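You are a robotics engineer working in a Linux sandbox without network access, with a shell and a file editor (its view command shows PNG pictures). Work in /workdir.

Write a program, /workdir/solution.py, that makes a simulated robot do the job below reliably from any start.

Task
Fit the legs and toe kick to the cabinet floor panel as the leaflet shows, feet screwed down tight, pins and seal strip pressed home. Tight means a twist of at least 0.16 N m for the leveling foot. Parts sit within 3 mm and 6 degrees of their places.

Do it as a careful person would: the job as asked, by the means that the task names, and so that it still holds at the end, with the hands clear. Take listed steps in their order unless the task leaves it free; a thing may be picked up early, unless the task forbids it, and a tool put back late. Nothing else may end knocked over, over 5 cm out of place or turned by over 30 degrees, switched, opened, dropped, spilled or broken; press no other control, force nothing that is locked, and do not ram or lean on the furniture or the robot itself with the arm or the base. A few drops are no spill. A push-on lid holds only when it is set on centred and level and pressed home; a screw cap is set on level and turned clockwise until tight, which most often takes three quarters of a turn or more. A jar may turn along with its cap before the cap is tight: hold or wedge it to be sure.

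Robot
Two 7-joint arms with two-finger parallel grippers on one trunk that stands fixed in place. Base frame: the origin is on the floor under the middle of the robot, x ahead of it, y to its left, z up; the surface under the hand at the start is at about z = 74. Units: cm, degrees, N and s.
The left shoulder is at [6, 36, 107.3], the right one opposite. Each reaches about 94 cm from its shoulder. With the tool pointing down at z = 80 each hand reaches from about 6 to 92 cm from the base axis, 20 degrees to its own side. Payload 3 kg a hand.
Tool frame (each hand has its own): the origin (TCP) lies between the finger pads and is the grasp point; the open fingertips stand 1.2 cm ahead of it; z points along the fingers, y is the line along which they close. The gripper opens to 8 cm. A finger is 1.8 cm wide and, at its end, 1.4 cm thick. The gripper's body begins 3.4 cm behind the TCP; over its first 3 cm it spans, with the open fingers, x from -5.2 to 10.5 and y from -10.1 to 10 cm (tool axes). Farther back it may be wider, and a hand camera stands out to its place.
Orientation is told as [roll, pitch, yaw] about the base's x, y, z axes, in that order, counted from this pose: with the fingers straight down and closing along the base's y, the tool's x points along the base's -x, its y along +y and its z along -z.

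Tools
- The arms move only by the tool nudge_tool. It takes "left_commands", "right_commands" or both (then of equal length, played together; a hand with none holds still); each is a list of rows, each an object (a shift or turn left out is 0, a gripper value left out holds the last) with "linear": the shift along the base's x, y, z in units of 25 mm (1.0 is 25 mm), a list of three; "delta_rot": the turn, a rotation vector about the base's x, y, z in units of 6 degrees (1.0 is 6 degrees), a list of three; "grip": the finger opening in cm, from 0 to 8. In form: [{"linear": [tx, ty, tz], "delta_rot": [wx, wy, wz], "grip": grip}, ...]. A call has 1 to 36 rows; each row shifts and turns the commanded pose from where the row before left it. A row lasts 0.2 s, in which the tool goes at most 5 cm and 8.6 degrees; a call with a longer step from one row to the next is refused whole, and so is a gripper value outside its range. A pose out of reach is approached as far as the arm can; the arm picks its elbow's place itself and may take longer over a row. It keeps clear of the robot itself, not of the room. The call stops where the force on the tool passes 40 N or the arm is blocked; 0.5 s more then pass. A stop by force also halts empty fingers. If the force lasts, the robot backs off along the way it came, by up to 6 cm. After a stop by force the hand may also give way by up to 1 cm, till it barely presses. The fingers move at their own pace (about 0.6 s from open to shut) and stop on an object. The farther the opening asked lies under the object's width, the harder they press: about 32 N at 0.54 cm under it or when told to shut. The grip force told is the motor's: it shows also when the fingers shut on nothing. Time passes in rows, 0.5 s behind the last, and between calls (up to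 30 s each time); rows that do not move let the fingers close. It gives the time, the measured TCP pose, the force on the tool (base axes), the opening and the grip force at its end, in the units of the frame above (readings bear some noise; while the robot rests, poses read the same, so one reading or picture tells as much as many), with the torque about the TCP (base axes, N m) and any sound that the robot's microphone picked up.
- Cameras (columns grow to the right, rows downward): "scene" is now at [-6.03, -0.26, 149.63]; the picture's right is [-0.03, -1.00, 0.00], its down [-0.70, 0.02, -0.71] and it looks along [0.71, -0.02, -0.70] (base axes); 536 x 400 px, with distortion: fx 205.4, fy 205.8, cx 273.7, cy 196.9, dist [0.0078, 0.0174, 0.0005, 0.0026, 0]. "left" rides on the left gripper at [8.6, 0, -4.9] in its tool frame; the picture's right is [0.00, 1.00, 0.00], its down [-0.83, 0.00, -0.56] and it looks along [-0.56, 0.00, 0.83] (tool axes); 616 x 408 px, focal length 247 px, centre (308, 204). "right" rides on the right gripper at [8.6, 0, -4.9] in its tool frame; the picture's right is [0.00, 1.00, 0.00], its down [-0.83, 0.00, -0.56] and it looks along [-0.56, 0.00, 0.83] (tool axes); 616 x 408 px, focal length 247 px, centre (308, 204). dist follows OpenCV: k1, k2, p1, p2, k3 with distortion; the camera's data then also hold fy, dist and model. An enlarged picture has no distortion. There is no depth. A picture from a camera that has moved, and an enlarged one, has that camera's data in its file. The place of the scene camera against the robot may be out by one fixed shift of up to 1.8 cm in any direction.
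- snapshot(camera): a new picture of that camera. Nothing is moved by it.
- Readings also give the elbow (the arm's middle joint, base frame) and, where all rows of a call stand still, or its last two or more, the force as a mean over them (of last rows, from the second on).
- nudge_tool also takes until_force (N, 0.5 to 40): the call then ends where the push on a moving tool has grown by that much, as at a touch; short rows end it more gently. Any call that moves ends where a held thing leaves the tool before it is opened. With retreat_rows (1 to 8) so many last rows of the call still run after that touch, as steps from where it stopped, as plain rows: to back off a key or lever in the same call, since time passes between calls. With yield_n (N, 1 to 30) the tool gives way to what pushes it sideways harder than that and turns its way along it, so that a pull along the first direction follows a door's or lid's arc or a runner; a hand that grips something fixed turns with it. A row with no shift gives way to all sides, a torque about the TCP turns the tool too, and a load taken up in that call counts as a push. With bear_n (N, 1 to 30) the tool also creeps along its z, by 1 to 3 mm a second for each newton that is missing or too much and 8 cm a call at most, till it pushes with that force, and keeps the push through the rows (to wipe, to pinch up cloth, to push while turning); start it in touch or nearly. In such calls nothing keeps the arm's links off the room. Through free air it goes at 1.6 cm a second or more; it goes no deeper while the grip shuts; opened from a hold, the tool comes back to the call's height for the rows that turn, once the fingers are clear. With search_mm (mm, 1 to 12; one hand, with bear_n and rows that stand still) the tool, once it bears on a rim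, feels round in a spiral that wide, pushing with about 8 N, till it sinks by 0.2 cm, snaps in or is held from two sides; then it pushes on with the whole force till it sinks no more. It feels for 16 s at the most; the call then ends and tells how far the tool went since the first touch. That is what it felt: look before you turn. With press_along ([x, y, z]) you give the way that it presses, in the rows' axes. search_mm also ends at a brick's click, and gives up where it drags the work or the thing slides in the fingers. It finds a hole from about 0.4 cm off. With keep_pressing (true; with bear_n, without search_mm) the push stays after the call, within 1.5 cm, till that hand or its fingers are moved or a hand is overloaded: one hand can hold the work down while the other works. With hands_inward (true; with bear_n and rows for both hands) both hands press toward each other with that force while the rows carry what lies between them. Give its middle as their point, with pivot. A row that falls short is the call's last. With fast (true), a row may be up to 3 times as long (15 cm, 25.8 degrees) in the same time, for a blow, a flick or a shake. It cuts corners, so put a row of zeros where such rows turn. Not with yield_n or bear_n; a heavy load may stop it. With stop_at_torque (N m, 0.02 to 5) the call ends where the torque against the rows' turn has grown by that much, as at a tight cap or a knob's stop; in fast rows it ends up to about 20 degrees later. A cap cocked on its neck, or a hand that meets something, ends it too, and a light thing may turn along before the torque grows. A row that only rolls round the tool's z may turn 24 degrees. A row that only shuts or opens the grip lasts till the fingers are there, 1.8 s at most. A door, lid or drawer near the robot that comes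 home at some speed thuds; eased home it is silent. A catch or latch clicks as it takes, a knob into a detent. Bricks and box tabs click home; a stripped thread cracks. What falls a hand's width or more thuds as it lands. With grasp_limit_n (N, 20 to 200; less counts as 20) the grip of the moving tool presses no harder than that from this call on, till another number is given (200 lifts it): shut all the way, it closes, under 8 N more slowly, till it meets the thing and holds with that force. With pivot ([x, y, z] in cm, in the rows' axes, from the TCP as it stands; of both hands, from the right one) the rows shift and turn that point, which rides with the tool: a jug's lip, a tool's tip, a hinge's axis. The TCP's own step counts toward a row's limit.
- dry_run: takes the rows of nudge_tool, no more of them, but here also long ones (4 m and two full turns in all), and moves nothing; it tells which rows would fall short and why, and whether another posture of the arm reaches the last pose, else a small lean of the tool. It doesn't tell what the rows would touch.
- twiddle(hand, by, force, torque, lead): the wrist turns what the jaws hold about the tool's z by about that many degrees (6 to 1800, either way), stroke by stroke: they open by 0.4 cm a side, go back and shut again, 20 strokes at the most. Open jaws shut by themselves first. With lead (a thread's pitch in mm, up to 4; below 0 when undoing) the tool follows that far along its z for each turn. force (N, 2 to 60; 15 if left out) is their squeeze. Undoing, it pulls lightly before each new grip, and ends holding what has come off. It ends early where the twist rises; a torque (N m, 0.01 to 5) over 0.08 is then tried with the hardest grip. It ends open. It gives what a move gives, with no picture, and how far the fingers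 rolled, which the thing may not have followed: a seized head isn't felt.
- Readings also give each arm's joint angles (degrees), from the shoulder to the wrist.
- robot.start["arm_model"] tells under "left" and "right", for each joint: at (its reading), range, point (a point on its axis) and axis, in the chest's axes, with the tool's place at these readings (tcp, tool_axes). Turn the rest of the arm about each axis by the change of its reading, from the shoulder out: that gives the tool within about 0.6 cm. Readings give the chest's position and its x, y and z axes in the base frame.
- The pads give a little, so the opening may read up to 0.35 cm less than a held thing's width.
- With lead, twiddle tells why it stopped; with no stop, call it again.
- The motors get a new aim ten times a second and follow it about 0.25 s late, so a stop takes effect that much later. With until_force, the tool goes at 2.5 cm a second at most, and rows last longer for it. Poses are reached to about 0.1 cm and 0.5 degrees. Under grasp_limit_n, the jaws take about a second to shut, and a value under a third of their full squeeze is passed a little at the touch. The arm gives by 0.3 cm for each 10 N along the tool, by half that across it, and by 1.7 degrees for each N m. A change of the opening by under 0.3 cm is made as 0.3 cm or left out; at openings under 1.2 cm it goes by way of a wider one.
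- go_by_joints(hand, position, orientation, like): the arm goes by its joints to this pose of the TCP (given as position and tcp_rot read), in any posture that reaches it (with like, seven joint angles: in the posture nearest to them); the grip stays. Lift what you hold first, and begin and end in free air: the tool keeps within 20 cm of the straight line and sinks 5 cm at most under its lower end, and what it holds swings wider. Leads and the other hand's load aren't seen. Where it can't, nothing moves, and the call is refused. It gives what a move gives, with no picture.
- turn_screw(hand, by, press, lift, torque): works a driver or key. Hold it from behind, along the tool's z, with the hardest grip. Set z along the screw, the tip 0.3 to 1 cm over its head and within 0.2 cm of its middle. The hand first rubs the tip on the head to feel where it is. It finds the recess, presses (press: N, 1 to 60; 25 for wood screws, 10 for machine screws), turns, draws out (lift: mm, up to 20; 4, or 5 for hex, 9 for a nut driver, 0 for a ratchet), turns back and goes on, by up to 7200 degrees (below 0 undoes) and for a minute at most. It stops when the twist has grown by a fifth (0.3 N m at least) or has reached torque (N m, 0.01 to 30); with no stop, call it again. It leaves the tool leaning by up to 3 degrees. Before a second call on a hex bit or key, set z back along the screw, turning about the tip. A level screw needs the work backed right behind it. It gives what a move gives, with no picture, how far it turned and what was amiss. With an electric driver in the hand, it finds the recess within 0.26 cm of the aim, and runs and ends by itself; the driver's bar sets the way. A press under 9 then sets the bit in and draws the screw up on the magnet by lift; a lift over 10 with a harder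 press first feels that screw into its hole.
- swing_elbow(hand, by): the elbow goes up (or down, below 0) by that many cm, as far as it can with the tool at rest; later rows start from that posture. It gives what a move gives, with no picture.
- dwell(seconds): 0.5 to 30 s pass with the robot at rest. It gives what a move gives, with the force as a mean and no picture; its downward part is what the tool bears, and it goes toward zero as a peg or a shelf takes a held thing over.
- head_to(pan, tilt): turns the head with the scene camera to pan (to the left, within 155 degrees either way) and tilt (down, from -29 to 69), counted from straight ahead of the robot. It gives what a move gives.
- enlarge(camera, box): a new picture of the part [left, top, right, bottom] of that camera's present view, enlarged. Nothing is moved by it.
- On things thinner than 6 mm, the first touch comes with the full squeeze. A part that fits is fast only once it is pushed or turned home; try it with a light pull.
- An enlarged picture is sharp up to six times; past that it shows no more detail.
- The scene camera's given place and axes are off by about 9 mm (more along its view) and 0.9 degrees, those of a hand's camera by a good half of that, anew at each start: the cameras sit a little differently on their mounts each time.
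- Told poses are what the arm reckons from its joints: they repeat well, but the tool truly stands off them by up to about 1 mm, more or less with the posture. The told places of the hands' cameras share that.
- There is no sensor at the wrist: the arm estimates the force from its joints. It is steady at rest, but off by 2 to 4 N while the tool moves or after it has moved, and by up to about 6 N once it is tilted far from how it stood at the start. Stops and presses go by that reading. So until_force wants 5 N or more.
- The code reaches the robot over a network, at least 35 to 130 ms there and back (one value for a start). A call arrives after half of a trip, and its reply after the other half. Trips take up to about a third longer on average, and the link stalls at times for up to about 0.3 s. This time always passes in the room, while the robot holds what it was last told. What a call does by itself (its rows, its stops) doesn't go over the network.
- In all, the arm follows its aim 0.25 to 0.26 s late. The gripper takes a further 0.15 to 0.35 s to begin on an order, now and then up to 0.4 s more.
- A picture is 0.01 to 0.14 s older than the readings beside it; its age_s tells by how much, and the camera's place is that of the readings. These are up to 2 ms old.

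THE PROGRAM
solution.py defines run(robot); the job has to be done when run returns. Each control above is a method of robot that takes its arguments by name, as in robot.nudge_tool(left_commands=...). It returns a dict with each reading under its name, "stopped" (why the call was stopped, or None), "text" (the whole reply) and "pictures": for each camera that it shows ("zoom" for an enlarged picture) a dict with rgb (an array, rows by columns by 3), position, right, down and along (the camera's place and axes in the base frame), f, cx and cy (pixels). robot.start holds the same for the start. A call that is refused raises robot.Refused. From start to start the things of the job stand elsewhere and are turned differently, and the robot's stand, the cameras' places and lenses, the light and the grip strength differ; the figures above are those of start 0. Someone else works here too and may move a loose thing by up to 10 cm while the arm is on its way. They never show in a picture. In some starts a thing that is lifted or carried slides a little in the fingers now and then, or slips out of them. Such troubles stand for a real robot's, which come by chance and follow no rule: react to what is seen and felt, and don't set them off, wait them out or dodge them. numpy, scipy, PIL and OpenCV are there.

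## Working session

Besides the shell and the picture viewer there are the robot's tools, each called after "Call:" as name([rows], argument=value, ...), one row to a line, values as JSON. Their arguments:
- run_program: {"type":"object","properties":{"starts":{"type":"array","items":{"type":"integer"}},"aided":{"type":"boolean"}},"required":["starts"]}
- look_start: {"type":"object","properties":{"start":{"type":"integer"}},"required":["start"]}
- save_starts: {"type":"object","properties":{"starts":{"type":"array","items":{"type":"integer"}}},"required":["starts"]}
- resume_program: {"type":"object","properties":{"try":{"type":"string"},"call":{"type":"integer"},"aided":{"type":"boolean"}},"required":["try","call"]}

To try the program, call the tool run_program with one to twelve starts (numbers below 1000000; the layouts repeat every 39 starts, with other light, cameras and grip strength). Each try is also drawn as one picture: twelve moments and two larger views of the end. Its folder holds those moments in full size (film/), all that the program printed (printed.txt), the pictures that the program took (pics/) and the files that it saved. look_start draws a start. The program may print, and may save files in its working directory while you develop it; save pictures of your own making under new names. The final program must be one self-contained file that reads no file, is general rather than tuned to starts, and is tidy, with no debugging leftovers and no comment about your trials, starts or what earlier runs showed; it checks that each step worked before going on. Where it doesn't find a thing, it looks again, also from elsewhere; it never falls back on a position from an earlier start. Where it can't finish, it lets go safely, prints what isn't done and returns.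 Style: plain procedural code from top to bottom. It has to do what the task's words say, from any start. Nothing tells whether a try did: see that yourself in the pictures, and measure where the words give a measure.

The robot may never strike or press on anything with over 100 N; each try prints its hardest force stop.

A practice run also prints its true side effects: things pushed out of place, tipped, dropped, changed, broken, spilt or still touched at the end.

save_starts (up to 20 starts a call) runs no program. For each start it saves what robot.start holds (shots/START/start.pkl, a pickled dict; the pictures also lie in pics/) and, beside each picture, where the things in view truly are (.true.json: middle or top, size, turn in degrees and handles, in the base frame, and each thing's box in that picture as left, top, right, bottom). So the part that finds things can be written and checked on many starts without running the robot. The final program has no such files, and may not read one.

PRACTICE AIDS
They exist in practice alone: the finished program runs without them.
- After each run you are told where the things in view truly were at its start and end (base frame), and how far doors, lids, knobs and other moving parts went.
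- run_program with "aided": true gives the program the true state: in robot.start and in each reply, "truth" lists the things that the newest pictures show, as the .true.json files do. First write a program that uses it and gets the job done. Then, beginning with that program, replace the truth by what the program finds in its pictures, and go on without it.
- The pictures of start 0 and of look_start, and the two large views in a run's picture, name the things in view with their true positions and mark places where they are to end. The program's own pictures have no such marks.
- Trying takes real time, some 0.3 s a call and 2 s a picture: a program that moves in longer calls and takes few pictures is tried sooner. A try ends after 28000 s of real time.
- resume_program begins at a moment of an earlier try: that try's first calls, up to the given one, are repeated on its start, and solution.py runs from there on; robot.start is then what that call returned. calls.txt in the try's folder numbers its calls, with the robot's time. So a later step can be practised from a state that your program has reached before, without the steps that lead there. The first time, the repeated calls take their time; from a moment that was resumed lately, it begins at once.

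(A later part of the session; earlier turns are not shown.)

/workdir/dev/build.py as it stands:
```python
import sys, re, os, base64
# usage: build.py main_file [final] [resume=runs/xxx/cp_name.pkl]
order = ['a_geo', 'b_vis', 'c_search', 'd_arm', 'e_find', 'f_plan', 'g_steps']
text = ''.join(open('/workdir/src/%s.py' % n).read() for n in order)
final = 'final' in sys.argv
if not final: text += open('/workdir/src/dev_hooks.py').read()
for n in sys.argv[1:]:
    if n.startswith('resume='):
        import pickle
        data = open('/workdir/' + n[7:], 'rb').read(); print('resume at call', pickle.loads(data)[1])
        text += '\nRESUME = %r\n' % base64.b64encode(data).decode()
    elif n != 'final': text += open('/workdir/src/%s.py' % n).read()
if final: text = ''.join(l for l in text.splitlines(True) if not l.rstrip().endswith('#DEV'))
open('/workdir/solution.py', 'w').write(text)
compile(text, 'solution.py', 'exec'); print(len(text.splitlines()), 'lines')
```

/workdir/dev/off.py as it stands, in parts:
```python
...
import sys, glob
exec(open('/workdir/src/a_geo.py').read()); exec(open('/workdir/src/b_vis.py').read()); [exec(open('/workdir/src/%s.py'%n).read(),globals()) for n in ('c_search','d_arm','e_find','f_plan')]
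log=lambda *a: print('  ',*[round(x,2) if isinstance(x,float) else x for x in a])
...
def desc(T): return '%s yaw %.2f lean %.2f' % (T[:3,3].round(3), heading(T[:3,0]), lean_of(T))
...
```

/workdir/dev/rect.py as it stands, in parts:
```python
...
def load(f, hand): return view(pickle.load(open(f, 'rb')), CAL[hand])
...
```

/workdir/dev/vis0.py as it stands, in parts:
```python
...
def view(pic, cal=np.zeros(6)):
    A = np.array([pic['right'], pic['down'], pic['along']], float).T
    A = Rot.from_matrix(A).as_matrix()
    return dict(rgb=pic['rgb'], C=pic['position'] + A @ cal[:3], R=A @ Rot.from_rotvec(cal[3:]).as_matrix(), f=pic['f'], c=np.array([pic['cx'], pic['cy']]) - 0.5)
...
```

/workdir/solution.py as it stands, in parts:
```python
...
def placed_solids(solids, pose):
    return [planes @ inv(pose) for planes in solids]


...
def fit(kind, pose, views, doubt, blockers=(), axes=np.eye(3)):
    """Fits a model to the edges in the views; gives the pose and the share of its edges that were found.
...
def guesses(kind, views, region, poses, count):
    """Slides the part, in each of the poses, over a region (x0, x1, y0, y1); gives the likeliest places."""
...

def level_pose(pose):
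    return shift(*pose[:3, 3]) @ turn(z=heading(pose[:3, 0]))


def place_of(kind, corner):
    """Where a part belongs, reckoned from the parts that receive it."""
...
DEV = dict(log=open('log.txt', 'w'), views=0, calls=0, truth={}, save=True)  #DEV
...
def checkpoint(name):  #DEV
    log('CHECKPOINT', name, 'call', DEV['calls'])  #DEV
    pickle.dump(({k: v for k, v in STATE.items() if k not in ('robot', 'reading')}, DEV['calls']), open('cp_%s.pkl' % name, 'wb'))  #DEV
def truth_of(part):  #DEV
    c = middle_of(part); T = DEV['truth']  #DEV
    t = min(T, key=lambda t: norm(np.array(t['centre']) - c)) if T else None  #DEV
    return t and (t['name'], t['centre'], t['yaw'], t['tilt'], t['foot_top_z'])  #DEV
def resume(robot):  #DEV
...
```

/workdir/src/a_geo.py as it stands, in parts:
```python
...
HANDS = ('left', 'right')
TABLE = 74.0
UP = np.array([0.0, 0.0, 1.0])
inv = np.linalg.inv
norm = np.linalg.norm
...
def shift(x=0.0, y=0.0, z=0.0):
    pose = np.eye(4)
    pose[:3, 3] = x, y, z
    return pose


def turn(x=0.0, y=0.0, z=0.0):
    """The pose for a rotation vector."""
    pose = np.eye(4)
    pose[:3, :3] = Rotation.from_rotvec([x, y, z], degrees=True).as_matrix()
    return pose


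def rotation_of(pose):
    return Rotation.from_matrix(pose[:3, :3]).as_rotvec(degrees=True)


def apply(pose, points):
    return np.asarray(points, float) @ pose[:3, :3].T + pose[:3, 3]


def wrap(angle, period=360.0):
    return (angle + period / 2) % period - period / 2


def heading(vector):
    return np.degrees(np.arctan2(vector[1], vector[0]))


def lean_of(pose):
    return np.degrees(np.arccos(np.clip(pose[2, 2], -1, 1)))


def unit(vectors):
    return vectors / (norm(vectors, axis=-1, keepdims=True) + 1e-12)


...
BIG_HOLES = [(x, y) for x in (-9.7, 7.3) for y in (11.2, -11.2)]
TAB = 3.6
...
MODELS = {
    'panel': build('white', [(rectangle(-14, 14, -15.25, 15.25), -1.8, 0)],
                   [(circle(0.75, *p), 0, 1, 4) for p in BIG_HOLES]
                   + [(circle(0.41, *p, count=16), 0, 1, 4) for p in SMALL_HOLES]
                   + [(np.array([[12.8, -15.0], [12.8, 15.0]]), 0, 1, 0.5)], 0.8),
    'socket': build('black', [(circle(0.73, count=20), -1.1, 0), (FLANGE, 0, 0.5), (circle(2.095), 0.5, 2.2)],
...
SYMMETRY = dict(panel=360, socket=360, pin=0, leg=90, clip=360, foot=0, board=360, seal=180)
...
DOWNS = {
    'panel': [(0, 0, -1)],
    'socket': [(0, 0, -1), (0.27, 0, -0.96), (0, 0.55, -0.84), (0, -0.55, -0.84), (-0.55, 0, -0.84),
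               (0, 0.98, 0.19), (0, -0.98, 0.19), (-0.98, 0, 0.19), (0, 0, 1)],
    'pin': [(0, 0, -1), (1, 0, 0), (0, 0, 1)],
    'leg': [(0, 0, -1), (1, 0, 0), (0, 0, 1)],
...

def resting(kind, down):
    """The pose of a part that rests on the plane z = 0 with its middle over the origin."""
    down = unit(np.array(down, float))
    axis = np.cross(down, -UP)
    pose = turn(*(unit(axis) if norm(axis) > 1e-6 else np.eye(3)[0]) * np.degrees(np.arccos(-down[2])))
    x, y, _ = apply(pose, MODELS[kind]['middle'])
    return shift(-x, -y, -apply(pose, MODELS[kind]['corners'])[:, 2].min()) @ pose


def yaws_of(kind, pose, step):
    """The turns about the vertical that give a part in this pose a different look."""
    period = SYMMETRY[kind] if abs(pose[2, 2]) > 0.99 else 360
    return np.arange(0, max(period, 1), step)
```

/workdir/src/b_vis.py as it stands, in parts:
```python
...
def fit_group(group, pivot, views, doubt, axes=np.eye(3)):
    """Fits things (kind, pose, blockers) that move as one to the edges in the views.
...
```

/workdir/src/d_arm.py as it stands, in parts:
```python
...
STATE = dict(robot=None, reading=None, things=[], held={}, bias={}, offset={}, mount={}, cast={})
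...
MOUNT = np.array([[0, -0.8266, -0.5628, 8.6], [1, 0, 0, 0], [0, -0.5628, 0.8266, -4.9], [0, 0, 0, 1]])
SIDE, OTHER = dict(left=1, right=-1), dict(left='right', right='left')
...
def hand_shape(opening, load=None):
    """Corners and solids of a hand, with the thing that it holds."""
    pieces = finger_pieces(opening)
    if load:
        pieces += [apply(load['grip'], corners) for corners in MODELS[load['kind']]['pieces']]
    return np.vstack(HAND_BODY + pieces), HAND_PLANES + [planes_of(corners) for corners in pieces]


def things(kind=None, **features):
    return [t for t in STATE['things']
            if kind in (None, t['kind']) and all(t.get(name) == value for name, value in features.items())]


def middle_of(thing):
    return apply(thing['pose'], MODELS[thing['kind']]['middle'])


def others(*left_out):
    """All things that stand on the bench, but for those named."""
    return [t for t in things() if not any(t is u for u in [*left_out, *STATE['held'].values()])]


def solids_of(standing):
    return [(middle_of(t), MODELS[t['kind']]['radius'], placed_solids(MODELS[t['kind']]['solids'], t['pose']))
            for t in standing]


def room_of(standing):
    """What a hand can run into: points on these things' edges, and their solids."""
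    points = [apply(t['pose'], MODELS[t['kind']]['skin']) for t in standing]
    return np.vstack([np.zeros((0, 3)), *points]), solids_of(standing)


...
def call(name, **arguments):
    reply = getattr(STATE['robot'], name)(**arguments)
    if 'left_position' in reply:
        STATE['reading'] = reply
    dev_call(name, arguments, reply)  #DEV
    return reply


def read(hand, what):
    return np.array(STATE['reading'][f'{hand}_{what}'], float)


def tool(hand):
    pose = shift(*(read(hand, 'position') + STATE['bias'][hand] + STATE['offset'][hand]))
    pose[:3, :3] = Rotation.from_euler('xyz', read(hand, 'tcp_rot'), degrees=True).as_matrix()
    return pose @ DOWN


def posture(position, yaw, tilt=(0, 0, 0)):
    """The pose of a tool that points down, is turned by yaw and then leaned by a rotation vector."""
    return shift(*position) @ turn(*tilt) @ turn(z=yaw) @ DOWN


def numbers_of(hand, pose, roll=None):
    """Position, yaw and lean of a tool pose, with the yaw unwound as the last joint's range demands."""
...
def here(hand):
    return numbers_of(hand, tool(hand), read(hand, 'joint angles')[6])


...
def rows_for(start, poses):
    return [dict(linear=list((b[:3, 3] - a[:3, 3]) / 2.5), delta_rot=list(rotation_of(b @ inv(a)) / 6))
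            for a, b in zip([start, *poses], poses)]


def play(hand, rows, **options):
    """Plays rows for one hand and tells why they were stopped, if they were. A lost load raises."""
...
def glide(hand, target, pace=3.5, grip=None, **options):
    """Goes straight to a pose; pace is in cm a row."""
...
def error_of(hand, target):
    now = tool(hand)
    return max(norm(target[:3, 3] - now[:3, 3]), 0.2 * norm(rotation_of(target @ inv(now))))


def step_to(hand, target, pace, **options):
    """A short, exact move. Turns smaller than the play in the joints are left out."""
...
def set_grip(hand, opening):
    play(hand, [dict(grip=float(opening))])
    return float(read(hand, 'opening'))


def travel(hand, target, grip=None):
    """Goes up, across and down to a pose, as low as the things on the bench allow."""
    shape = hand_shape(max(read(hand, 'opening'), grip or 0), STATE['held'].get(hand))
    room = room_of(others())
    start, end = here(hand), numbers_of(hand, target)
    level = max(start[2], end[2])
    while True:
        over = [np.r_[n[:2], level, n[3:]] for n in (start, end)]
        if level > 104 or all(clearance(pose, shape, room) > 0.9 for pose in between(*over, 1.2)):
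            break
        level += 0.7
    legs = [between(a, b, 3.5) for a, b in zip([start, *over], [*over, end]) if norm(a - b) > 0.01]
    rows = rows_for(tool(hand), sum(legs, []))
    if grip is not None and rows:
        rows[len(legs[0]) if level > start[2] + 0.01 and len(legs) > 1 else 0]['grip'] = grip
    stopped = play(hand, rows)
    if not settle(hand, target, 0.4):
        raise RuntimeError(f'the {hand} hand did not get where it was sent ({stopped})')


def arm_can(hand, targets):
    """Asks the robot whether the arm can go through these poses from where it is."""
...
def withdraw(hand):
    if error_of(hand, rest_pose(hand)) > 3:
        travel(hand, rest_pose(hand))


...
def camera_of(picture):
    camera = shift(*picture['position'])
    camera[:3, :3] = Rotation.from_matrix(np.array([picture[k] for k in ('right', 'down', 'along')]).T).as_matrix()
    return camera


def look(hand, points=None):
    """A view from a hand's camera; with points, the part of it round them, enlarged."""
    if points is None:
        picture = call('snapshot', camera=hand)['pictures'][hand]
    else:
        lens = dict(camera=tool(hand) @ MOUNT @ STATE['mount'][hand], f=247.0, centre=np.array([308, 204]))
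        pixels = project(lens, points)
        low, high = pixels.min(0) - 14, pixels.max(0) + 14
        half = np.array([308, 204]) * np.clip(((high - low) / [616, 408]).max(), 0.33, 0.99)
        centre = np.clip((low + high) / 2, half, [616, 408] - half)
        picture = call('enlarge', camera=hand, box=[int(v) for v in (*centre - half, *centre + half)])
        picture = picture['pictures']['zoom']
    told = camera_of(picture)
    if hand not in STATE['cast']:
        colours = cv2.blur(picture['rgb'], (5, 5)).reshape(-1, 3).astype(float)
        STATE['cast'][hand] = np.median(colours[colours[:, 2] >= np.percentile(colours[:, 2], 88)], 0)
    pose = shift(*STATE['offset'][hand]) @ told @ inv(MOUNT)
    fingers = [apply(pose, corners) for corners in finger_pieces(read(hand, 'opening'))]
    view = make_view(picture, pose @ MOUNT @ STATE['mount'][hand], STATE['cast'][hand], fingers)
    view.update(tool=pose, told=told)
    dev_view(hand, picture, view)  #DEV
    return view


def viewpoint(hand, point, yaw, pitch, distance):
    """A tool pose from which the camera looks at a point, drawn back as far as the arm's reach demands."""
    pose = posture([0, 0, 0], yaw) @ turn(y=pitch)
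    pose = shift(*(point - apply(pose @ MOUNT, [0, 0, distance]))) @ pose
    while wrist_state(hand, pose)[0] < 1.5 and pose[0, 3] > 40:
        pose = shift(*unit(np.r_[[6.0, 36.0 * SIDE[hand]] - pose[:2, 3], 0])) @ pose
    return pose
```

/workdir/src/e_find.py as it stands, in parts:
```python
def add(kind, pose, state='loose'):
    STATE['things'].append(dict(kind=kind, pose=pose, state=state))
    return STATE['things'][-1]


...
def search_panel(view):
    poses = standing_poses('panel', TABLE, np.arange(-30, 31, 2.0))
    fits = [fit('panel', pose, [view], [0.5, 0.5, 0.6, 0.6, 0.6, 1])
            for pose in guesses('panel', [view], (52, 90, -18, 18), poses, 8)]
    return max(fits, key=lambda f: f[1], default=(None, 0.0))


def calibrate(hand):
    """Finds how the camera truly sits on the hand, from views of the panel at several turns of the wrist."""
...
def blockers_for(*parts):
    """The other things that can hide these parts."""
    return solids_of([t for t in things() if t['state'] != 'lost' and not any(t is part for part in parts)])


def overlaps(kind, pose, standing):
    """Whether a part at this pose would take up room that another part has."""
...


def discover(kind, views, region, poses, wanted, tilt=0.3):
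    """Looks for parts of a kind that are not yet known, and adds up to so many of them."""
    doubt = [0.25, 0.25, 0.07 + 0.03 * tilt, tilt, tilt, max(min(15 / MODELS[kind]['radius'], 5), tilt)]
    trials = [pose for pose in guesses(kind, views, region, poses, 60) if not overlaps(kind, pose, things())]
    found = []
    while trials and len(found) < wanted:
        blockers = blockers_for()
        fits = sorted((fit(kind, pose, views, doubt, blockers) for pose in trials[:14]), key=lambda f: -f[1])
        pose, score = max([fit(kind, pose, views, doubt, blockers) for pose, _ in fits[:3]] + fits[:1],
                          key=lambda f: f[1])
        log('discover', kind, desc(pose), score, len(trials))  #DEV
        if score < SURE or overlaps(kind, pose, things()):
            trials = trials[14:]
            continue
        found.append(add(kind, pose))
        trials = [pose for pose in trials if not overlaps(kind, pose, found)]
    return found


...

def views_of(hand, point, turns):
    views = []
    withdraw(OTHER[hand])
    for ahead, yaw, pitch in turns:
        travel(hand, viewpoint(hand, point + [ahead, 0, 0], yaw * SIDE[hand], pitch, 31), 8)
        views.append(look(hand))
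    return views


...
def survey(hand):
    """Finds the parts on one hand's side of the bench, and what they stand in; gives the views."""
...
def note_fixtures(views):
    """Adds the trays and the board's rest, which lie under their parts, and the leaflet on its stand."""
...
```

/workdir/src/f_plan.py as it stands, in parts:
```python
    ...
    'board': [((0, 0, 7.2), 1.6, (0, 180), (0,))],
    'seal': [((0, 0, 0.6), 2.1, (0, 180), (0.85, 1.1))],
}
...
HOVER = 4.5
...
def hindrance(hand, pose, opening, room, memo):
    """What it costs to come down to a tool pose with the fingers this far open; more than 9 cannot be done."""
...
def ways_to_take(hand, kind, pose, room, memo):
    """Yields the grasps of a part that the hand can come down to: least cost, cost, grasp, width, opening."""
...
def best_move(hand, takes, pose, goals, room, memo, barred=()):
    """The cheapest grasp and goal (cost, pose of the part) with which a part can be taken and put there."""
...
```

```bash
cd /workdir && cat > src/g_steps.py <<'E'


# ---------------------------------------------------------------- where the parts belong

LONG = ('board', 'seal')

# For each kind: the hand that fits it, how far above its place it first meets its mate, and the heights above
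# its place at which the fingers may let it go.
FITTING = dict(socket=('left', 1.1, [0]), pin=('left', 1.8, [0.45, 0.95]), leg=('left', 1.7, [0]),
               clip=('right', 5.5, [0.8, 1.3, 2.0]), foot=('right', 2.0, [0]), board=('right', 2.05, [0]),
               seal=('right', 0.9, [0]))


def panel():
    return things('panel')[0]


def move_panel(pose):
    """Takes note that the panel, with all that is on it, now lies at this pose."""
    change = pose @ inv(panel()['pose'])
    for thing in [panel(), *things(state='fitted')]:
        thing['pose'] = change @ thing['pose']


def on_panel(kind, corner=None):
    return next(iter(things(kind, state='fitted', corner=corner)), None)


def place_of(kind, corner=None):
    base = panel()['pose']
    if kind == 'seal':
        return level_pose(on_panel('board')['pose']) @ shift(z=7.4)
    if kind == 'board':
        return base @ shift(11.53)
    x, y = BIG_HOLES[corner]
    if kind == 'clip':
        return base @ shift(x, y, 2.2)
    offsets = dict(socket=shift(), pin=shift(TAB, 0, 0.5), leg=shift(z=0.5), foot=shift(z=7.7))
    return base @ shift(x, y) @ turn(z=-90 * np.sign(y)) @ offsets[kind]


def spin_of(part):
    """How far a fitted socket or clip has to be turned about its axis to point the right way."""
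    return wrap(heading(place_of(part['kind'], part['corner'])[:3, 0]) - heading(part['pose'][:3, 0]))


# ---------------------------------------------------------------- keeping track of the parts

def refit(thing, views, doubt, least=0.3):
    """Fits a known thing to views anew; tells whether it was seen there."""
    pose, score = fit(thing['kind'], thing['pose'], views, doubt, blockers_for(thing))
    log('refit', thing['kind'], 'by', (pose[:3, 3] - thing['pose'][:3, 3]), rotation_of(pose @ inv(thing['pose'])).round(1), 'score', score)  #DEV
    if score > least:
        thing['pose'] = pose
    return score > least


def refit_work(views):
    """Fits the panel and all that is on it as one body; tells whether it was seen."""
    group = [(t['kind'], t['pose'], blockers_for(t)) for t in [panel(), *things(state='fitted')]]
    pivot = panel()['pose'][:3, 3]
    fits = [fit_group(group, pivot, views, [0.2, 0.2, 0.07, 0, 0, 0.7])]
    if fits[0][1] < 0.45:
        fits.append(fit_group(group, pivot, views, [0.7, 0.7, 0.07, 0, 0, 2.0]))
    motion, score = max(fits, key=lambda f: f[1])
    log('refit work by', apply(motion, pivot) - pivot, rotation_of(motion).round(1), 'score', score, len(fits))  #DEV
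    if score > 0.33:
        move_panel(level_pose(motion @ panel()['pose']))
    return score > 0.33


def find_work(hand):
    """Looks for the panel afresh."""
    for yaw in (0, -50, 40):
        views = views_of(hand, np.array([68, 0, TABLE + 2]), [(0, yaw, 0)], 34)
        pose, score = search_panel(views[0])
        if score > 0.35:
            move_panel(shift(z=TABLE + 1.8 - pose[2, 3]) @ level_pose(pose))
            if refit_work(views):
                return
    raise RuntimeError('the panel was not found again')


def refit_held(hand, views):
    """Measures how the held part sits in the fingers. It slides most readily downward, and turns between the pads."""
    part, pose = STATE['held'][hand], tool(hand)
    sideways = unit(np.cross(pose[:3, 1], UP))
    axes = np.c_[sideways, pose[:3, 1], np.cross(sideways, pose[:3, 1])]
    doubt = [0.2, 0.15, 0.2, 0.5, 1.0, 0.7] if part['kind'] in LONG else [0.04, 0.03, 0.15, 0.3, 0.6, 2.0]
    group = [(part['kind'], part['pose'], blockers_for(part))]
    fits = [fit_group(group, pose[:3, 3], views, doubt, axes)]
    if fits[0][1] < 0.45:
        motion, score = fit_group(group, pose[:3, 3], views, 4 * np.array(doubt), axes)
        fits.append((motion, score - 0.05))
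    motion, score = max(fits, key=lambda f: f[1])
    log('held', part['kind'], 'by', apply(inv(pose) @ motion, pose[:3, 3]), rotation_of(inv(pose) @ motion @ pose).round(1), 'score', score, len(fits))  #DEV
    if score > 0.25:
        part['pose'] = motion @ part['pose']
        part['grip'] = inv(pose) @ part['pose']


def seen_in_place(part, views):
    """Whether a fitted part is seen fully down in its place. Notes how a socket or clip has spun there."""
    kind, place, blockers = part['kind'], part['pose'], blockers_for(part)
    doubt = [0.15, 0.15, 0.2, 0.5, 0.5, 0.5] if kind in LONG else [0.04, 0.04, 0.2, 0.2, 0.2, 2.5]
    spins = kind in ('socket', 'clip')

    def best(yaws):
        return max((fit(kind, place @ turn(z=yaw), views, doubt, blockers, (0, 0, 0)) for yaw in yaws), key=lambda f: f[1])

    pose, score = best((0, -7, 7) if spins else (0,))
    if spins and score < 0.48:
        other, other_score = best(range(15, 350, 10))
        pose, score = (other, other_score) if other_score > max(score + 0.06, 0.4) else (pose, score)
    error = inv(place_of(kind, part['corner'])) @ pose
    log('in place', kind, part['corner'], desc(error), 'score', score, truth_of(part))  #DEV
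    if score < 0.3 or abs(error[2, 3]) > 0.3 or norm(error[:2, 3]) > 0.3 or lean_of(error) > 4:
        return False
    if spins or kind in LONG:
        part['pose'] = place @ turn(z=heading((inv(place) @ pose)[:3, 0])) if spins else level_pose(pose)
    return True


def supports(region):
    """The heights of the surfaces on which a part can lie, each with its share of a region (x0, x1, y0, y1)."""
    found = [(TABLE, region)]
    for thing in things('panel') + things('socket tray') + things('foot tray'):
        corners = apply(thing['pose'], MODELS[thing['kind']]['corners'])
        low, high = np.maximum(corners.min(0)[:2], region[::2]), np.minimum(corners.max(0)[:2], region[1::2])
        if (high - low > 1).all():
            found.append((corners[:, 2].max(), (low[0], high[0], low[1], high[1])))
    return found


def search_round(part, views, centre, reach):
    """The best pose and score for a lost part near a point, among all the ways in which it can have come to lie."""
    kind, last = part['kind'], part['pose']
    region = (centre[0] - reach, centre[0] + reach, centre[1] - reach, centre[1] + reach)
    step = np.clip(70 / MODELS[kind]['radius'], 3, 20)
    lying = [turn(z=yaw) @ pose for pose in (resting(kind, down) for down in DOWNS[kind])
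             for yaw in yaws_of(kind, pose, step)]
    trials = [shift(z=-drop) @ last for drop in np.arange(0, middle_of(part)[2] - TABLE, 0.5)]
    trials += guesses(kind, views, region, [shift(*-middle_of(part)[:2]) @ pose for pose in trials], 12)
    for level, share in supports(region):
        trials += guesses(kind, views, share, [shift(z=level) @ pose for pose in lying], 30)
    blockers, lean = blockers_for(part), min(16 / MODELS[kind]['radius'], 6)

    def best(poses, scale, count):
        fits = [fit(kind, pose, views, scale * np.array([0.3, 0.3, 0.2, lean, lean, lean]), blockers) for pose in poses]
        return sorted((f for f in fits if not overlaps(kind, f[0], others(part))), key=lambda f: -f[1])[:count]

    fits = best([pose for pose in trials if not overlaps(kind, pose, others(part))], 1.0, 6)
    fits = best([pose for pose, _ in fits], 1.0, 2) + fits[:1]
    spins = range(0, SYMMETRY[kind], 15) if kind not in LONG else []
    fits += best([pose @ turn(z=yaw) for pose, _ in fits[:2] for yaw in spins], 0.5, 1)
    log('search', kind, len(trials), [(desc(p), round(s, 2)) for p, s in fits])  #DEV
    return max(fits, key=lambda f: f[1], default=(None, 0.0))


def find_again(part):
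    """Looks for a part that was dropped or moved: first round its last place, then all over the bench."""
    last, best = middle_of(part), (None, 0.0)
    spots = sorted(product((60, 82), (-31, 0, 31)), key=lambda spot: norm(spot - last[:2]))
    for index, spot in enumerate([last[:2], *spots, last[:2]]):
        hand = 'left' if spot[1] + 8 * SIDE[FITTING[part['kind']][0]] > 0 else 'right'
        turns = [(0, 0, 0), (0, -75, 10), (0, 50, 0)] if index < 7 else [(0, -35, 20), (0, -140, 25), (0, 20, -20)]
        views = views_of(hand, np.r_[spot, TABLE + 2], turns, 25 if index % 7 == 0 else 31)
        refit_work(views)
        best = max(best, search_round(part, views, spot, 12 if index % 7 == 0 else 18), key=lambda f: f[1])
        if best[1] > 0.5 - 0.02 * index:
            part.update(pose=best[0], state='loose', strayed=True)
            log('found again', part['kind'], desc(part['pose']), best[1], truth_of(part))  #DEV
            return
    raise RuntimeError(f"the {part['kind']} was not found again")


# ---------------------------------------------------------------- taking a part and letting it go

def choose(part, goals, hands, pose=None):
    """How to take a part to one of its goals, with the first of the hands that can; None if there is no way."""
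    memo, room = {}, room_of(others(part))
    barred, pose = part.setdefault('barred', []), part['pose'] if pose is None else pose
    for hand in hands:
        for _ in range(6):
            move = best_move(hand, ways_to_take(hand, part['kind'], pose, room, memo), pose, goals, room, memo, barred)
            if move is None:
                break
            stops = [shift(z=lift) @ end @ move['grasp'] for end in (pose, move['goal']) for lift in (HOVER, 0)]
            log('choose', part['kind'], hand, 'cost', move['cost'], numbers_of(hand, stops[1]).round(1), numbers_of(hand, stops[3]).round(1), 'open', move['opening'])  #DEV
            if max(stop[2, 2] for stop in stops) < -0.98 or arm_can(hand, stops):
                return move
            barred.append((stops[1], 9.0))
    return None


def take(part, move):
    """Looks at a part from just above and, if it lies where it was, takes it and lifts it."""
    hand, kind = move['hand'], part['kind']
    withdraw(OTHER[hand])
    travel(hand, shift(z=HOVER) @ part['pose'] @ move['grasp'], move['opening'])
    turning = min(12 / MODELS[kind]['radius'], 3)
    height, leaning = (0.1, turning / 2) if part.get('strayed') else (0.04, turning / 12)
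    if not refit(part, [look(hand)], [0.2, 0.2, height, leaning, leaning, turning]):
        part['state'] = 'lost'
        raise RuntimeError(f'the {kind} is not where it was')
    target = part['pose'] @ move['grasp']
    if not step_to(hand, shift(z=1.6) @ target, 1.0, until_force=12):
        step_to(hand, target, 0.5, until_force=10)
    width = set_grip(hand, 0) if error_of(hand, target) < 0.35 else 0
    if not -0.45 < width - move['width'] < 0.25:
        set_grip(hand, move['opening'])
        glide(hand, shift(z=HOVER) @ tool(hand))
        part['state'] = 'lost'
        part['barred'].append((target, 1.0))
        raise RuntimeError(f'the {kind} did not come to lie between the fingers')
    grip = inv(tool(hand)) @ part['pose']
    grip[1, 3] -= (grip @ move['grasp'])[1, 3]
    part.update(grip=grip, width=width, state='held')
    STATE['held'][hand] = part
    glide(hand, shift(z=2.5) @ tool(hand), 0.8)


def holding_at(hand, pose, height=0.0):
    """The tool's pose with the held part so far above a pose."""
    return shift(z=height) @ pose @ inv(STATE['held'][hand]['grip'])


def height_over(hand, pose):
    return tool(hand)[2, 3] - holding_at(hand, pose)[2, 3]


def let_go(hand, **features):
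    part = STATE['held'].pop(hand)
    part.update({'pose': tool(hand) @ part['grip'], **features})
    if read(hand, 'opening') < part['width'] + 0.6:
        set_grip(hand, part['width'] + 0.9)
    glide(hand, shift(z=HOVER) @ tool(hand), 1.5)


def free_spots(part):
    """The places on the panel and the bench that have the most room round them."""
    rated = []
    for x, y in product(range(58, 80, 3), range(-42, 43, 3)):
        over_panel = abs(apply(inv(panel()['pose']), [x, y, 0])[:2]).max() < 10
        point = np.array([x, y, TABLE + 1.8 * over_panel])
        gaps = [(planes @ [*point + 0.5 * UP, 1]).max()
                for _, _, solids in solids_of(others(part, *[panel()] * over_panel)) for planes in solids]
        rated.append((min(*gaps, 9) - norm(point[:2] - [65, 0]) / 40, point))
    spots = []
    for _, point in sorted(rated, key=lambda r: -r[0]):
        if len(spots) < 4 and all(norm(point - spot) > 7 for spot in spots):
            spots.append(point)
    return spots


def places_to_rest(part, downs):
    return [(0.3 * k, shift(*spot) @ turn(z=yaw) @ resting(part['kind'], down))
            for k, spot in enumerate(free_spots(part)) for down in downs for yaw in range(0, 360, 30)]


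def set_down(hand, goal):
    travel(hand, holding_at(hand, goal, 2.5))
    step_to(hand, holding_at(hand, goal, -0.4), 0.3, until_force=7)
    let_go(hand, state='lost')


def put_aside(hand):
    """Sets the held part down where there is room."""
    part, memo, room = STATE['held'][hand], {}, room_of(others())
    glide(hand, shift(z=2) @ tool(hand), 1.0, until_force=15)
    places = places_to_rest(part, [-(tool(hand) @ part['grip'])[2, :3]])
    _, goal = min(places, key=lambda p: p[0] + hindrance(hand, holding_at(hand, p[1]), part['width'] + 0.8, room, memo)
                  + abs(numbers_of(hand, holding_at(hand, p[1]))[3] - here(hand)[3]) / 200)
    set_down(hand, goal)


def turn_over(part, goals, hands):
    """Lays a part that cannot go straight to a goal so that it can, or so that it is nearer to upright."""
    kind = part['kind']
    downs = [down for down in DOWNS[kind] if -down[2] > part['pose'][2, 2] + 0.3 and down in STEADY[kind]]
    places = places_to_rest(part, [*downs, -part['pose'][2, :3]])
    places = [(cost + 1.5 * (1 - pose[2, 2]), pose) for cost, pose in places]
    first = None
    for _ in range(12):
        move = choose(part, places, hands)
        first = first or move
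        if move is None or choose(part, goals, hands, move['goal']):
            break
        places = [(cost, pose) for cost, pose in places if norm(pose - move['goal']) > 0.8]
    else:
        move = None
    move = move or first
    if move is None:
        raise RuntimeError(f'the {kind} lies where no hand can take it')
    take(part, move)
    set_down(move['hand'], move['goal'])


# ---------------------------------------------------------------- setting a part in its place

def views_along(hand):
    """Views of the toe kick from one end and from aslant, by the hand that is free."""
    point, views = apply(place_of('board'), [-0.8, 5 * SIDE[hand], 6]), []
    for yaw, pitch in ((-35, -15), (-90, -22)):
        travel(hand, viewpoint(hand, point, yaw * SIDE[hand], pitch, 28), 8)
        views.append(look(hand))
    return views


def line_up(hand, corner, yaw):
    """Holds the part just over its place, measures both, and gives the pose that it is to go to."""
    kind = STATE['held'][hand]['kind']

    def goal():
        swing = -spin_of(on_panel('socket', corner)) if kind == 'pin' else 0
        return place_of(kind, corner) @ shift(-TAB) @ turn(z=swing) @ shift(TAB) @ turn(z=yaw)

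    aside = shift(0.7 * (kind == 'board'))
    travel(hand, holding_at(hand, goal() @ aside, FITTING[kind][1] + (0.9 if kind in LONG else 1.8)))
    views = views_along(OTHER[hand]) if kind in LONG else [look(hand)]
    refit_held(hand, views)
    if not refit_work(views):
        find_work(OTHER[hand] if kind in LONG else hand)
        return None
    if kind in ('pin', 'seal'):
        seen_in_place(on_panel('socket', corner) if kind == 'pin' else on_panel('board'), views)
    return goal()


def lower(hand, goal, entry, stop):
    """Lowers the held part into its mate until it is stop above its goal, feeling for the way in if it catches."""
    for height, pace, force in ((entry + 0.7, 1.0, 12), (entry + 0.25, 0.4, 10), (stop - 0.15, 0.25, 9)):
        if height < height_over(hand, goal):
            step_to(hand, holding_at(hand, goal, height), pace, until_force=force)
    log('lowered', tool(hand)[:3, 3] - holding_at(hand, goal)[:3, 3], rotation_of(tool(hand) @ inv(holding_at(hand, goal))).round(1))  #DEV
    if height_over(hand, goal) > max(stop + 0.2, entry - 0.7):
        play(hand, [{}] * 5, bear_n=10, search_mm=4, press_along=[0, 0, -1])
        log('searched', tool(hand)[:3, 3] - holding_at(hand, goal)[:3, 3])  #DEV
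    return height_over(hand, goal) < stop + 0.3


def lower_pin(hand, goal, corner, stop):
    """Sets the pin's tip in the socket's tab, swings the tab over the panel's hole with it, and lowers it."""
    socket = on_panel('socket', corner)
    axis, spin = shift(*socket['pose'][:3, 3]), spin_of(socket)
    log('spin', spin)  #DEV
    if abs(spin) < 1.2:
        return lower(hand, goal, 1.8, stop)
    if not lower(hand, goal, 1.8, 1.52):
        return False
    swings = [axis @ turn(z=angle) @ inv(axis) for angle in np.linspace(0, spin, int(abs(spin) / 4) + 2)[1:]]
    play(hand, rows_for(tool(hand), [swing @ tool(hand) for swing in swings]), until_force=12)
    socket['pose'] = swings[-1] @ socket['pose']
    return lower(hand, swings[-1] @ goal, 1.3, stop)


def lower_board(hand, goal):
    """Brings the board's face up to the tongues and slides it down them, so that its brackets go over them."""
    for aside, height in ((0.6, 2.6), (-0.15, 2.5), (-0.15, 1.2), (0, -0.15)):
        step_to(hand, holding_at(hand, goal @ shift(aside), height), 0.25, until_force=8)
        log('board', aside, height, tool(hand)[:3, 3] - holding_at(hand, goal)[:3, 3], rotation_of(tool(hand) @ inv(holding_at(hand, goal))).round(1))  #DEV
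        if height_over(hand, goal) > max(height, 0) + 0.35:
            return False
    return True


def lower_seal(hand, goal):
    for height, pace in ((1.4, 0.4), (1.1, 0.3), (-0.4, 0.15)):
        step_to(hand, holding_at(hand, goal, height), pace, until_force=14)
        log('seal', height, tool(hand)[:3, 3] - holding_at(hand, goal)[:3, 3], rotation_of(tool(hand) @ inv(holding_at(hand, goal))).round(1))  #DEV
    return height_over(hand, goal) < 1.0


def screw_down(hand):
    """Turns the foot until it is tight, and tells whether it got so."""
    for _ in range(4):
        stopped = call('twiddle', hand=hand, by=1800, force=20, torque=0.25, lead=4)['stopped']
        if stopped:
            return 'torque' in stopped
    return False


def insert(hand, corner, yaw, stop):
    """Lines the held part up and puts it into its mate; tells whether it went in."""
    kind = STATE['held'][hand]['kind']
    goal, entry = line_up(hand, corner, yaw), FITTING[kind][1]
    if goal is None:
        return False
    if kind == 'pin':
        return lower_pin(hand, goal, corner, stop)
    if kind in LONG:
        return (lower_board if kind == 'board' else lower_seal)(hand, goal)
    return lower(hand, goal, entry, 1.55 if kind == 'foot' else stop)


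def set_in(part, corner):
    """Takes a part to its place and leaves it there."""
    kind = part['kind']
    first, _, stops = FITTING[kind]
    hands = [first, OTHER[first]]
    ways = [(0.6 * k, stop, yaw) for k, stop in enumerate(stops) for yaw in range(0, 360, SYMMETRY[kind] or 15)]
    goals = [(cost, place_of(kind, corner) @ shift(z=stop) @ turn(z=yaw)) for cost, stop, yaw in ways]
    move = choose(part, goals, hands)
    if move is None:
        turn_over(part, goals, hands)
        return
    take(part, move)
    hand, (_, stop, yaw) = move['hand'], ways[move['index']]
    if not any(insert(hand, corner, yaw, stop) for _ in range(3)):
        raise RuntimeError(f'the {kind} did not go into its place')
    tight = kind == 'foot' and screw_down(hand)
    let_go(hand, state='fitted', corner=corner, hand=hand, done=False, tight=tight,
           pose=place_of(kind, corner) @ turn(z=yaw))


def easiest(hand, poses, opening, *left_out):
    """Of some tool poses, the one that the hand comes down to most easily."""
    memo, room = {}, room_of(others(*left_out))
    return min(poses, key=lambda pose: hindrance(hand, shift(z=0.4) @ pose, opening, room, memo)
               + abs(numbers_of(hand, pose)[3] - here(hand)[3]) / 300)


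def press(hand, pose, force):
    """Presses down with the shut fingers to a tool pose; tells how far above it they come to rest."""
    travel(hand, shift(z=2.5) @ pose, 0)
    step_to(hand, shift(z=1.0) @ pose, 0.5, until_force=10)
    step_to(hand, shift(z=-0.3 - 0.03 * force) @ pose, 0.15, until_force=force)
    height = tool(hand)[2, 3] - pose[2, 3]
    log('pressed', force, height)  #DEV
    glide(hand, shift(z=2.5) @ pose)
    return height


def press_home(part, spots):
    """Presses on spots of a part's top, harder if need be; tells whether it is fully down at all of them."""
    hand, place = part['hand'], place_of(part['kind'], part['corner'])
    poses = [easiest(hand, [posture(apply(place, spot) + 1.2 * UP, heading(place[:3, 0]) + yaw)
                            for yaw in (0, 180, 20, -20, 160, 200, 90, -90)], 0) for spot in spots]
    set_grip(hand, 0)
    return any(max(abs(press(hand, pose, force)) for pose in poses) < 0.35 for force in (24, 38))


def square_clip(clip):
    """Turns a clip on its leg by shutting the fingers on its tongue where the tongue ought to be."""
    hand, place = clip['hand'], place_of('clip', clip['corner'])
    point = apply(place, [3.5, 0, 4.0])
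    pose = easiest(hand, [posture(point, heading(place[:3, 0]) + yaw) for yaw in (0, 180)], 7.5)
    withdraw(OTHER[hand])
    travel(hand, shift(z=HOVER) @ pose, 7.5)
    step_to(hand, pose, 0.6, until_force=10)
    set_grip(hand, 2.05)
    set_grip(hand, 4)
    glide(hand, shift(z=HOVER) @ pose, 1.5)
    clip['pose'] = place


def inspect(part):
    """Looks whether a fitted part sits in its place: from where the hand is, and if in doubt from two more sides."""
    hand = part['hand']
    for turns in ([], [(0, 10, 0), (0, -70, 10)]):
        if part['kind'] in LONG and not turns:
            glide(hand, shift(z=6) @ tool(hand))
            views = views_along(OTHER[hand])
        else:
            views = views_of(hand, middle_of(part), turns, 22) if turns else [look(hand)]
        if refit_work(views) and seen_in_place(part, views):
            return
    part['state'] = 'lost'
    raise RuntimeError(f"the {part['kind']} does not sit in its place")


def finish(part):
    """Presses home what has to be pressed, and makes sure that the part is as it should be."""
    kind = part['kind']
    fast = {'pin': lambda: press_home(part, [(0, 0, 1.2)]), 'foot': lambda: part['tight'],
            'seal': lambda: press_home(part, [(0, y, 1.2) for y in (0, 11, -11)])}.get(kind, lambda: True)()
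    inspect(part)
    if not fast:
        raise RuntimeError(f'the {kind} is not fast')
    part['done'] = True


def pull_panel():
    """Draws the panel near by its two near sockets, so that either hand reaches all of its holes."""
    for corner, hand in enumerate(HANDS):
        def hold(height):
            return posture(apply(place_of('socket', corner), [0, 0, 2 + height]), -90 * SIDE[hand])

        travel(hand, hold(HOVER), 5.8)
        if not refit_work([look(hand)]) or step_to(hand, hold(0), 1.0, until_force=12):
            raise RuntimeError('the panel could not be taken by its sockets')
    call('nudge_tool', left_commands=[dict(grip=0)], right_commands=[dict(grip=0)])
    start = panel()['pose']
    goal, yaw = shift(62.6, 0, start[2, 3]), heading(start[:3, 0])
    motions = [shift(*(start + s * (goal - start))[:3, 3]) @ turn(z=yaw * (1 - s)) @ inv(start)
               for s in np.linspace(0, 1, 25)[1:]]
    call('nudge_tool', **{f'{hand}_commands': rows_for(tool(hand), [m @ tool(hand) for m in motions]) for hand in HANDS})
    move_panel(goal)
    call('nudge_tool', left_commands=[dict(grip=5.6)], right_commands=[dict(grip=5.6)])
    call('nudge_tool', **{f'{hand}_commands': [dict(linear=[0, 0, 0.7])] * 4 for hand in HANDS})
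    withdraw('right')
    if not refit_work([look('left')]):
        find_work('left')
E
cat > src/h_main.py <<'E'


# ---------------------------------------------------------------- the job

STEPS = [*product(['socket', 'pin'], range(4)), *product(['leg'], (3, 2, 1, 0)), ('clip', 2), ('clip', 3),
         *product(['foot'], (2, 3, 0, 1)), ('board', None), ('seal', None)]
CORNERS = {0: 'near left ', 1: 'near right ', 2: 'far left ', 3: 'far right ', None: ''}


def get_ready():
    """Calibrates both hand cameras and finds all the parts."""
    views = []
    for hand in HANDS[::-1]:
        withdraw(OTHER[hand])
        calibrate(hand)
        views += views_of(hand, np.array([88, 8 * SIDE[hand], TABLE + 6]), [(0, 0, -15)]) + survey(hand)[2:3]
    note_fixtures(views)


def steps_left():
    return [(kind, corner) for kind, corner in STEPS if not things(kind, state='fitted', corner=corner, done=True)]


def check_clips():
    for clip in things('clip', state='fitted'):
        for _ in range(3):
            views = views_of(clip['hand'], apply(clip['pose'], [3, 0, 2]), [(0, -80, 10)], 20)
            if not (refit_work(views) and seen_in_place(clip, views)):
                inspect(clip)
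            if abs(spin_of(clip)) < 3.5:
                break
            square_clip(clip)


def do_step(kind, corner):
    for part in things(state='lost'):
        find_again(part)
    if on_panel(kind, corner) is None:
        if (kind, corner) not in STEPS[:2] and panel()['pose'][0, 3] > 63.6 and not things('leg', state='fitted'):
            pull_panel()
        if kind == 'board':
            check_clips()
        set_in(min(things(kind, state='loose'),
                   key=lambda t: t['pose'][0, 3] + 0.3 * abs(t['pose'][1, 3]) - 100 * t.get('strayed', 0)), corner)
    if on_panel(kind, corner):
        finish(on_panel(kind, corner))


def free_hands():
    """Sets down what the hands hold and lifts them clear."""
    for hand in HANDS:
        try:
            if hand in STATE['held']:
                put_aside(hand)
        except (RuntimeError, STATE['robot'].Refused) as trouble:
            print(trouble)
        if hand in STATE['held']:
            let_go(hand, state='lost')
        if tool(hand)[2, 3] < 92:
            glide(hand, shift(z=92 - tool(hand)[2, 3]) @ tool(hand))


def run(robot):
    STATE.update(robot=robot, reading=robot.start, things=[], held={})
    t0 = time.time()  #DEV
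    if not resume(robot):  #DEV
        for hand in HANDS:
            STATE['bias'][hand] = (camera_of(robot.start['pictures'][hand]) @ inv(MOUNT))[:3, 3] - read(hand, 'position')
            STATE['offset'][hand], STATE['mount'][hand] = np.zeros(3), np.eye(4)
        get_ready()
    tries = dict.fromkeys(STEPS, 0)
    while steps_left() and tries[steps_left()[0]] < 7:
        step = steps_left()[0]
        checkpoint('%s%s_%d' % (*step, tries[step]))  #DEV
        tries[step] += 1
        try:
            do_step(*step)
        except (RuntimeError, robot.Refused) as trouble:
            print(trouble)
            log('TROUBLE', trouble)  #DEV
            free_hands()
    if 'dev_end' in globals(): dev_end()  #DEV
    for hand in HANDS:
        withdraw(hand)
    log('real', time.time() - t0, 'left', steps_left())  #DEV
    print('Not done: ' + ', '.join(CORNERS[corner] + kind for kind, corner in steps_left()) if steps_left() else 'Done.')
E
python3 - <<'E'
import re
s=open('/workdir/src/a_geo.py').read()
s=s.replace('''def unit(vectors):''','''def level_pose(pose):
    return shift(*pose[:3, 3]) @ turn(z=heading(pose[:3, 0]))


def unit(vectors):''')
s=s.replace('''

def resting(kind, down):''','''
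# Those of them in which it can be set down.
STEADY = dict(socket=[(0, 0, -1), (0, 0.98, 0.19), (0, -0.98, 0.19), (-0.98, 0, 0.19)], pin=[(1, 0, 0)],
              leg=[(0, 0, -1), (1, 0, 0)], clip=[(0, 0, -1), (1, 0, 0)], foot=[(0.82, 0, -0.57), (1, 0, 0)],
              board=[(0, 0, -1)], seal=[(0, 0, -1)])


def resting(kind, down):''')
open('/workdir/src/a_geo.py','w').write(s)

s=open('/workdir/src/d_arm.py').read()
s=s.replace('''    return [t for t in things() if not any(t is u for u in [*left_out, *STATE['held'].values()])]''','''    return [t for t in things() if t['state'] not in ('held', 'lost') and not any(t is u for u in left_out)]''')
s=s.replace('''    level = max(start[2], end[2])
''','''    level = max(start[2], end[2], 88 if things(state='lost') and hand not in STATE['held'] else 0)
''')
s=s.replace('''    view.update(tool=pose, told=told)
''','''    view.update(tool=pose, told=told)
    view['blockers'] += placed_solids(hand_shape(read(OTHER[hand], 'opening'))[1], tool(OTHER[hand]))
    for holder, part in STATE['held'].items():
        part['pose'] = tool(holder) @ part['grip']
''')
open('/workdir/src/d_arm.py','w').write(s)

s=open('/workdir/src/e_find.py').read()
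s=s.replace("def views_of(hand, point, turns):","def views_of(hand, point, turns, distance=31):")
s=s.replace("yaw * SIDE[hand], pitch, 31), 8)","yaw * SIDE[hand], pitch, distance), None if hand in STATE['held'] else 8)")
s=s.replace('''        found.append(add(kind, pose))
''','''        middle = apply(pose, MODELS[kind]['middle']) - apply(level_pose(pose), MODELS[kind]['middle'])
        found.append(add(kind, shift(*middle[:2], poses[0][2, 3] - pose[2, 3]) @ level_pose(pose)))
''')
open('/workdir/src/e_find.py','w').write(s)

s=open('/workdir/src/f_plan.py').read()
s=s.replace("""    'seal': [((0, 0, 0.6), 2.1, (0, 180), (0.85, 1.1))],""","""    'seal': [((0, y, 0.6), 2.1, (0, 180), (0.85, 1.1, 1.35)) for y in (0, 3, -3)],""")
open('/workdir/src/f_plan.py','w').write(s)
E
cat > src/x_end.py <<'E'
def dev_end():
    def zoom(hand, pts):
        look(hand, np.array(pts))
    try:
        rest = things('rest')[0]
        views_of('right', rest['pose'][:3, 3], [(0, 0, 0), (0, -80, 10)], 20)
        withdraw('right')
        if on_panel('board'):
            b = on_panel('board')['pose']
            for pt, yaw, pitch, d in (((0, 15, 7), -90, -40, 16), ((-1, 11.2, 5), -90, 15, 16), ((-1, 11.2, 5), -70, -25, 18)):
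                p = apply(b, pt)
                travel('left', viewpoint('left', p, yaw, pitch, d), 8); zoom('left', [p])
            withdraw('left')
        f = on_panel('foot', 0)
        pose = posture(apply(f['pose'], [0, 0, 1.45]), 60)
        travel('right', shift(z=HOVER) @ pose, 6.2); step_to('right', pose, 0.8, until_force=10)
        for tq in (0.18, 0.35, 0.5, 0.7):
            r = call('twiddle', hand='right', by=120, force=20, torque=tq, lead=4)
            log('torque test', tq, r.get('heard'), r.get('right_torque'), truth_of(f), truth_of(panel()))
        glide('right', shift(z=8) @ tool('right'))
    except Exception as e:
        log('dev_end', repr(e))
E
python3 - <<'E'
# adapt the old checkpoint to the new records
import pickle,sys
sys.argv=['x']
exec(open('/workdir/dev/off.py').read()); exec(open('/workdir/src/g_steps.py').read())
st,n=pickle.load(open('/workdir/runs/012_start4/cp_boardNone.pkl','rb'))
STATE.update(st)
for t in things(state='fitted'):
    t.update(pose=place_of(t['kind'],t['corner']),done=True,hand=FITTING[t['kind']][0],tight=True)
for t in things():
    if t['kind'] in('seal','rest'): t['pose'][2,3]=74
    if t['kind']=='board': t['pose'][2,3]=74.6
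pickle.dump(({k:v for k,v in STATE.items() if k not in('robot','reading')},n),open('/workdir/runs/012_start4/cp_board2.pkl','wb'))
E
python3 dev/build.py h_main x_end resume=runs/012_start4/cp_board2.pkl; sed -n 364,368p runs/012_start4/calls.txt; python3 -m pyflakes solution.py 2>/dev/null | head
```

```text
resume at call 366
1590 lines
364 1069.1 s nudge_tool
365 1070.2 s nudge_tool
366 1070.3 s snapshot
367 1074.4 s nudge_tool
368 1074.5 s snapshot
```

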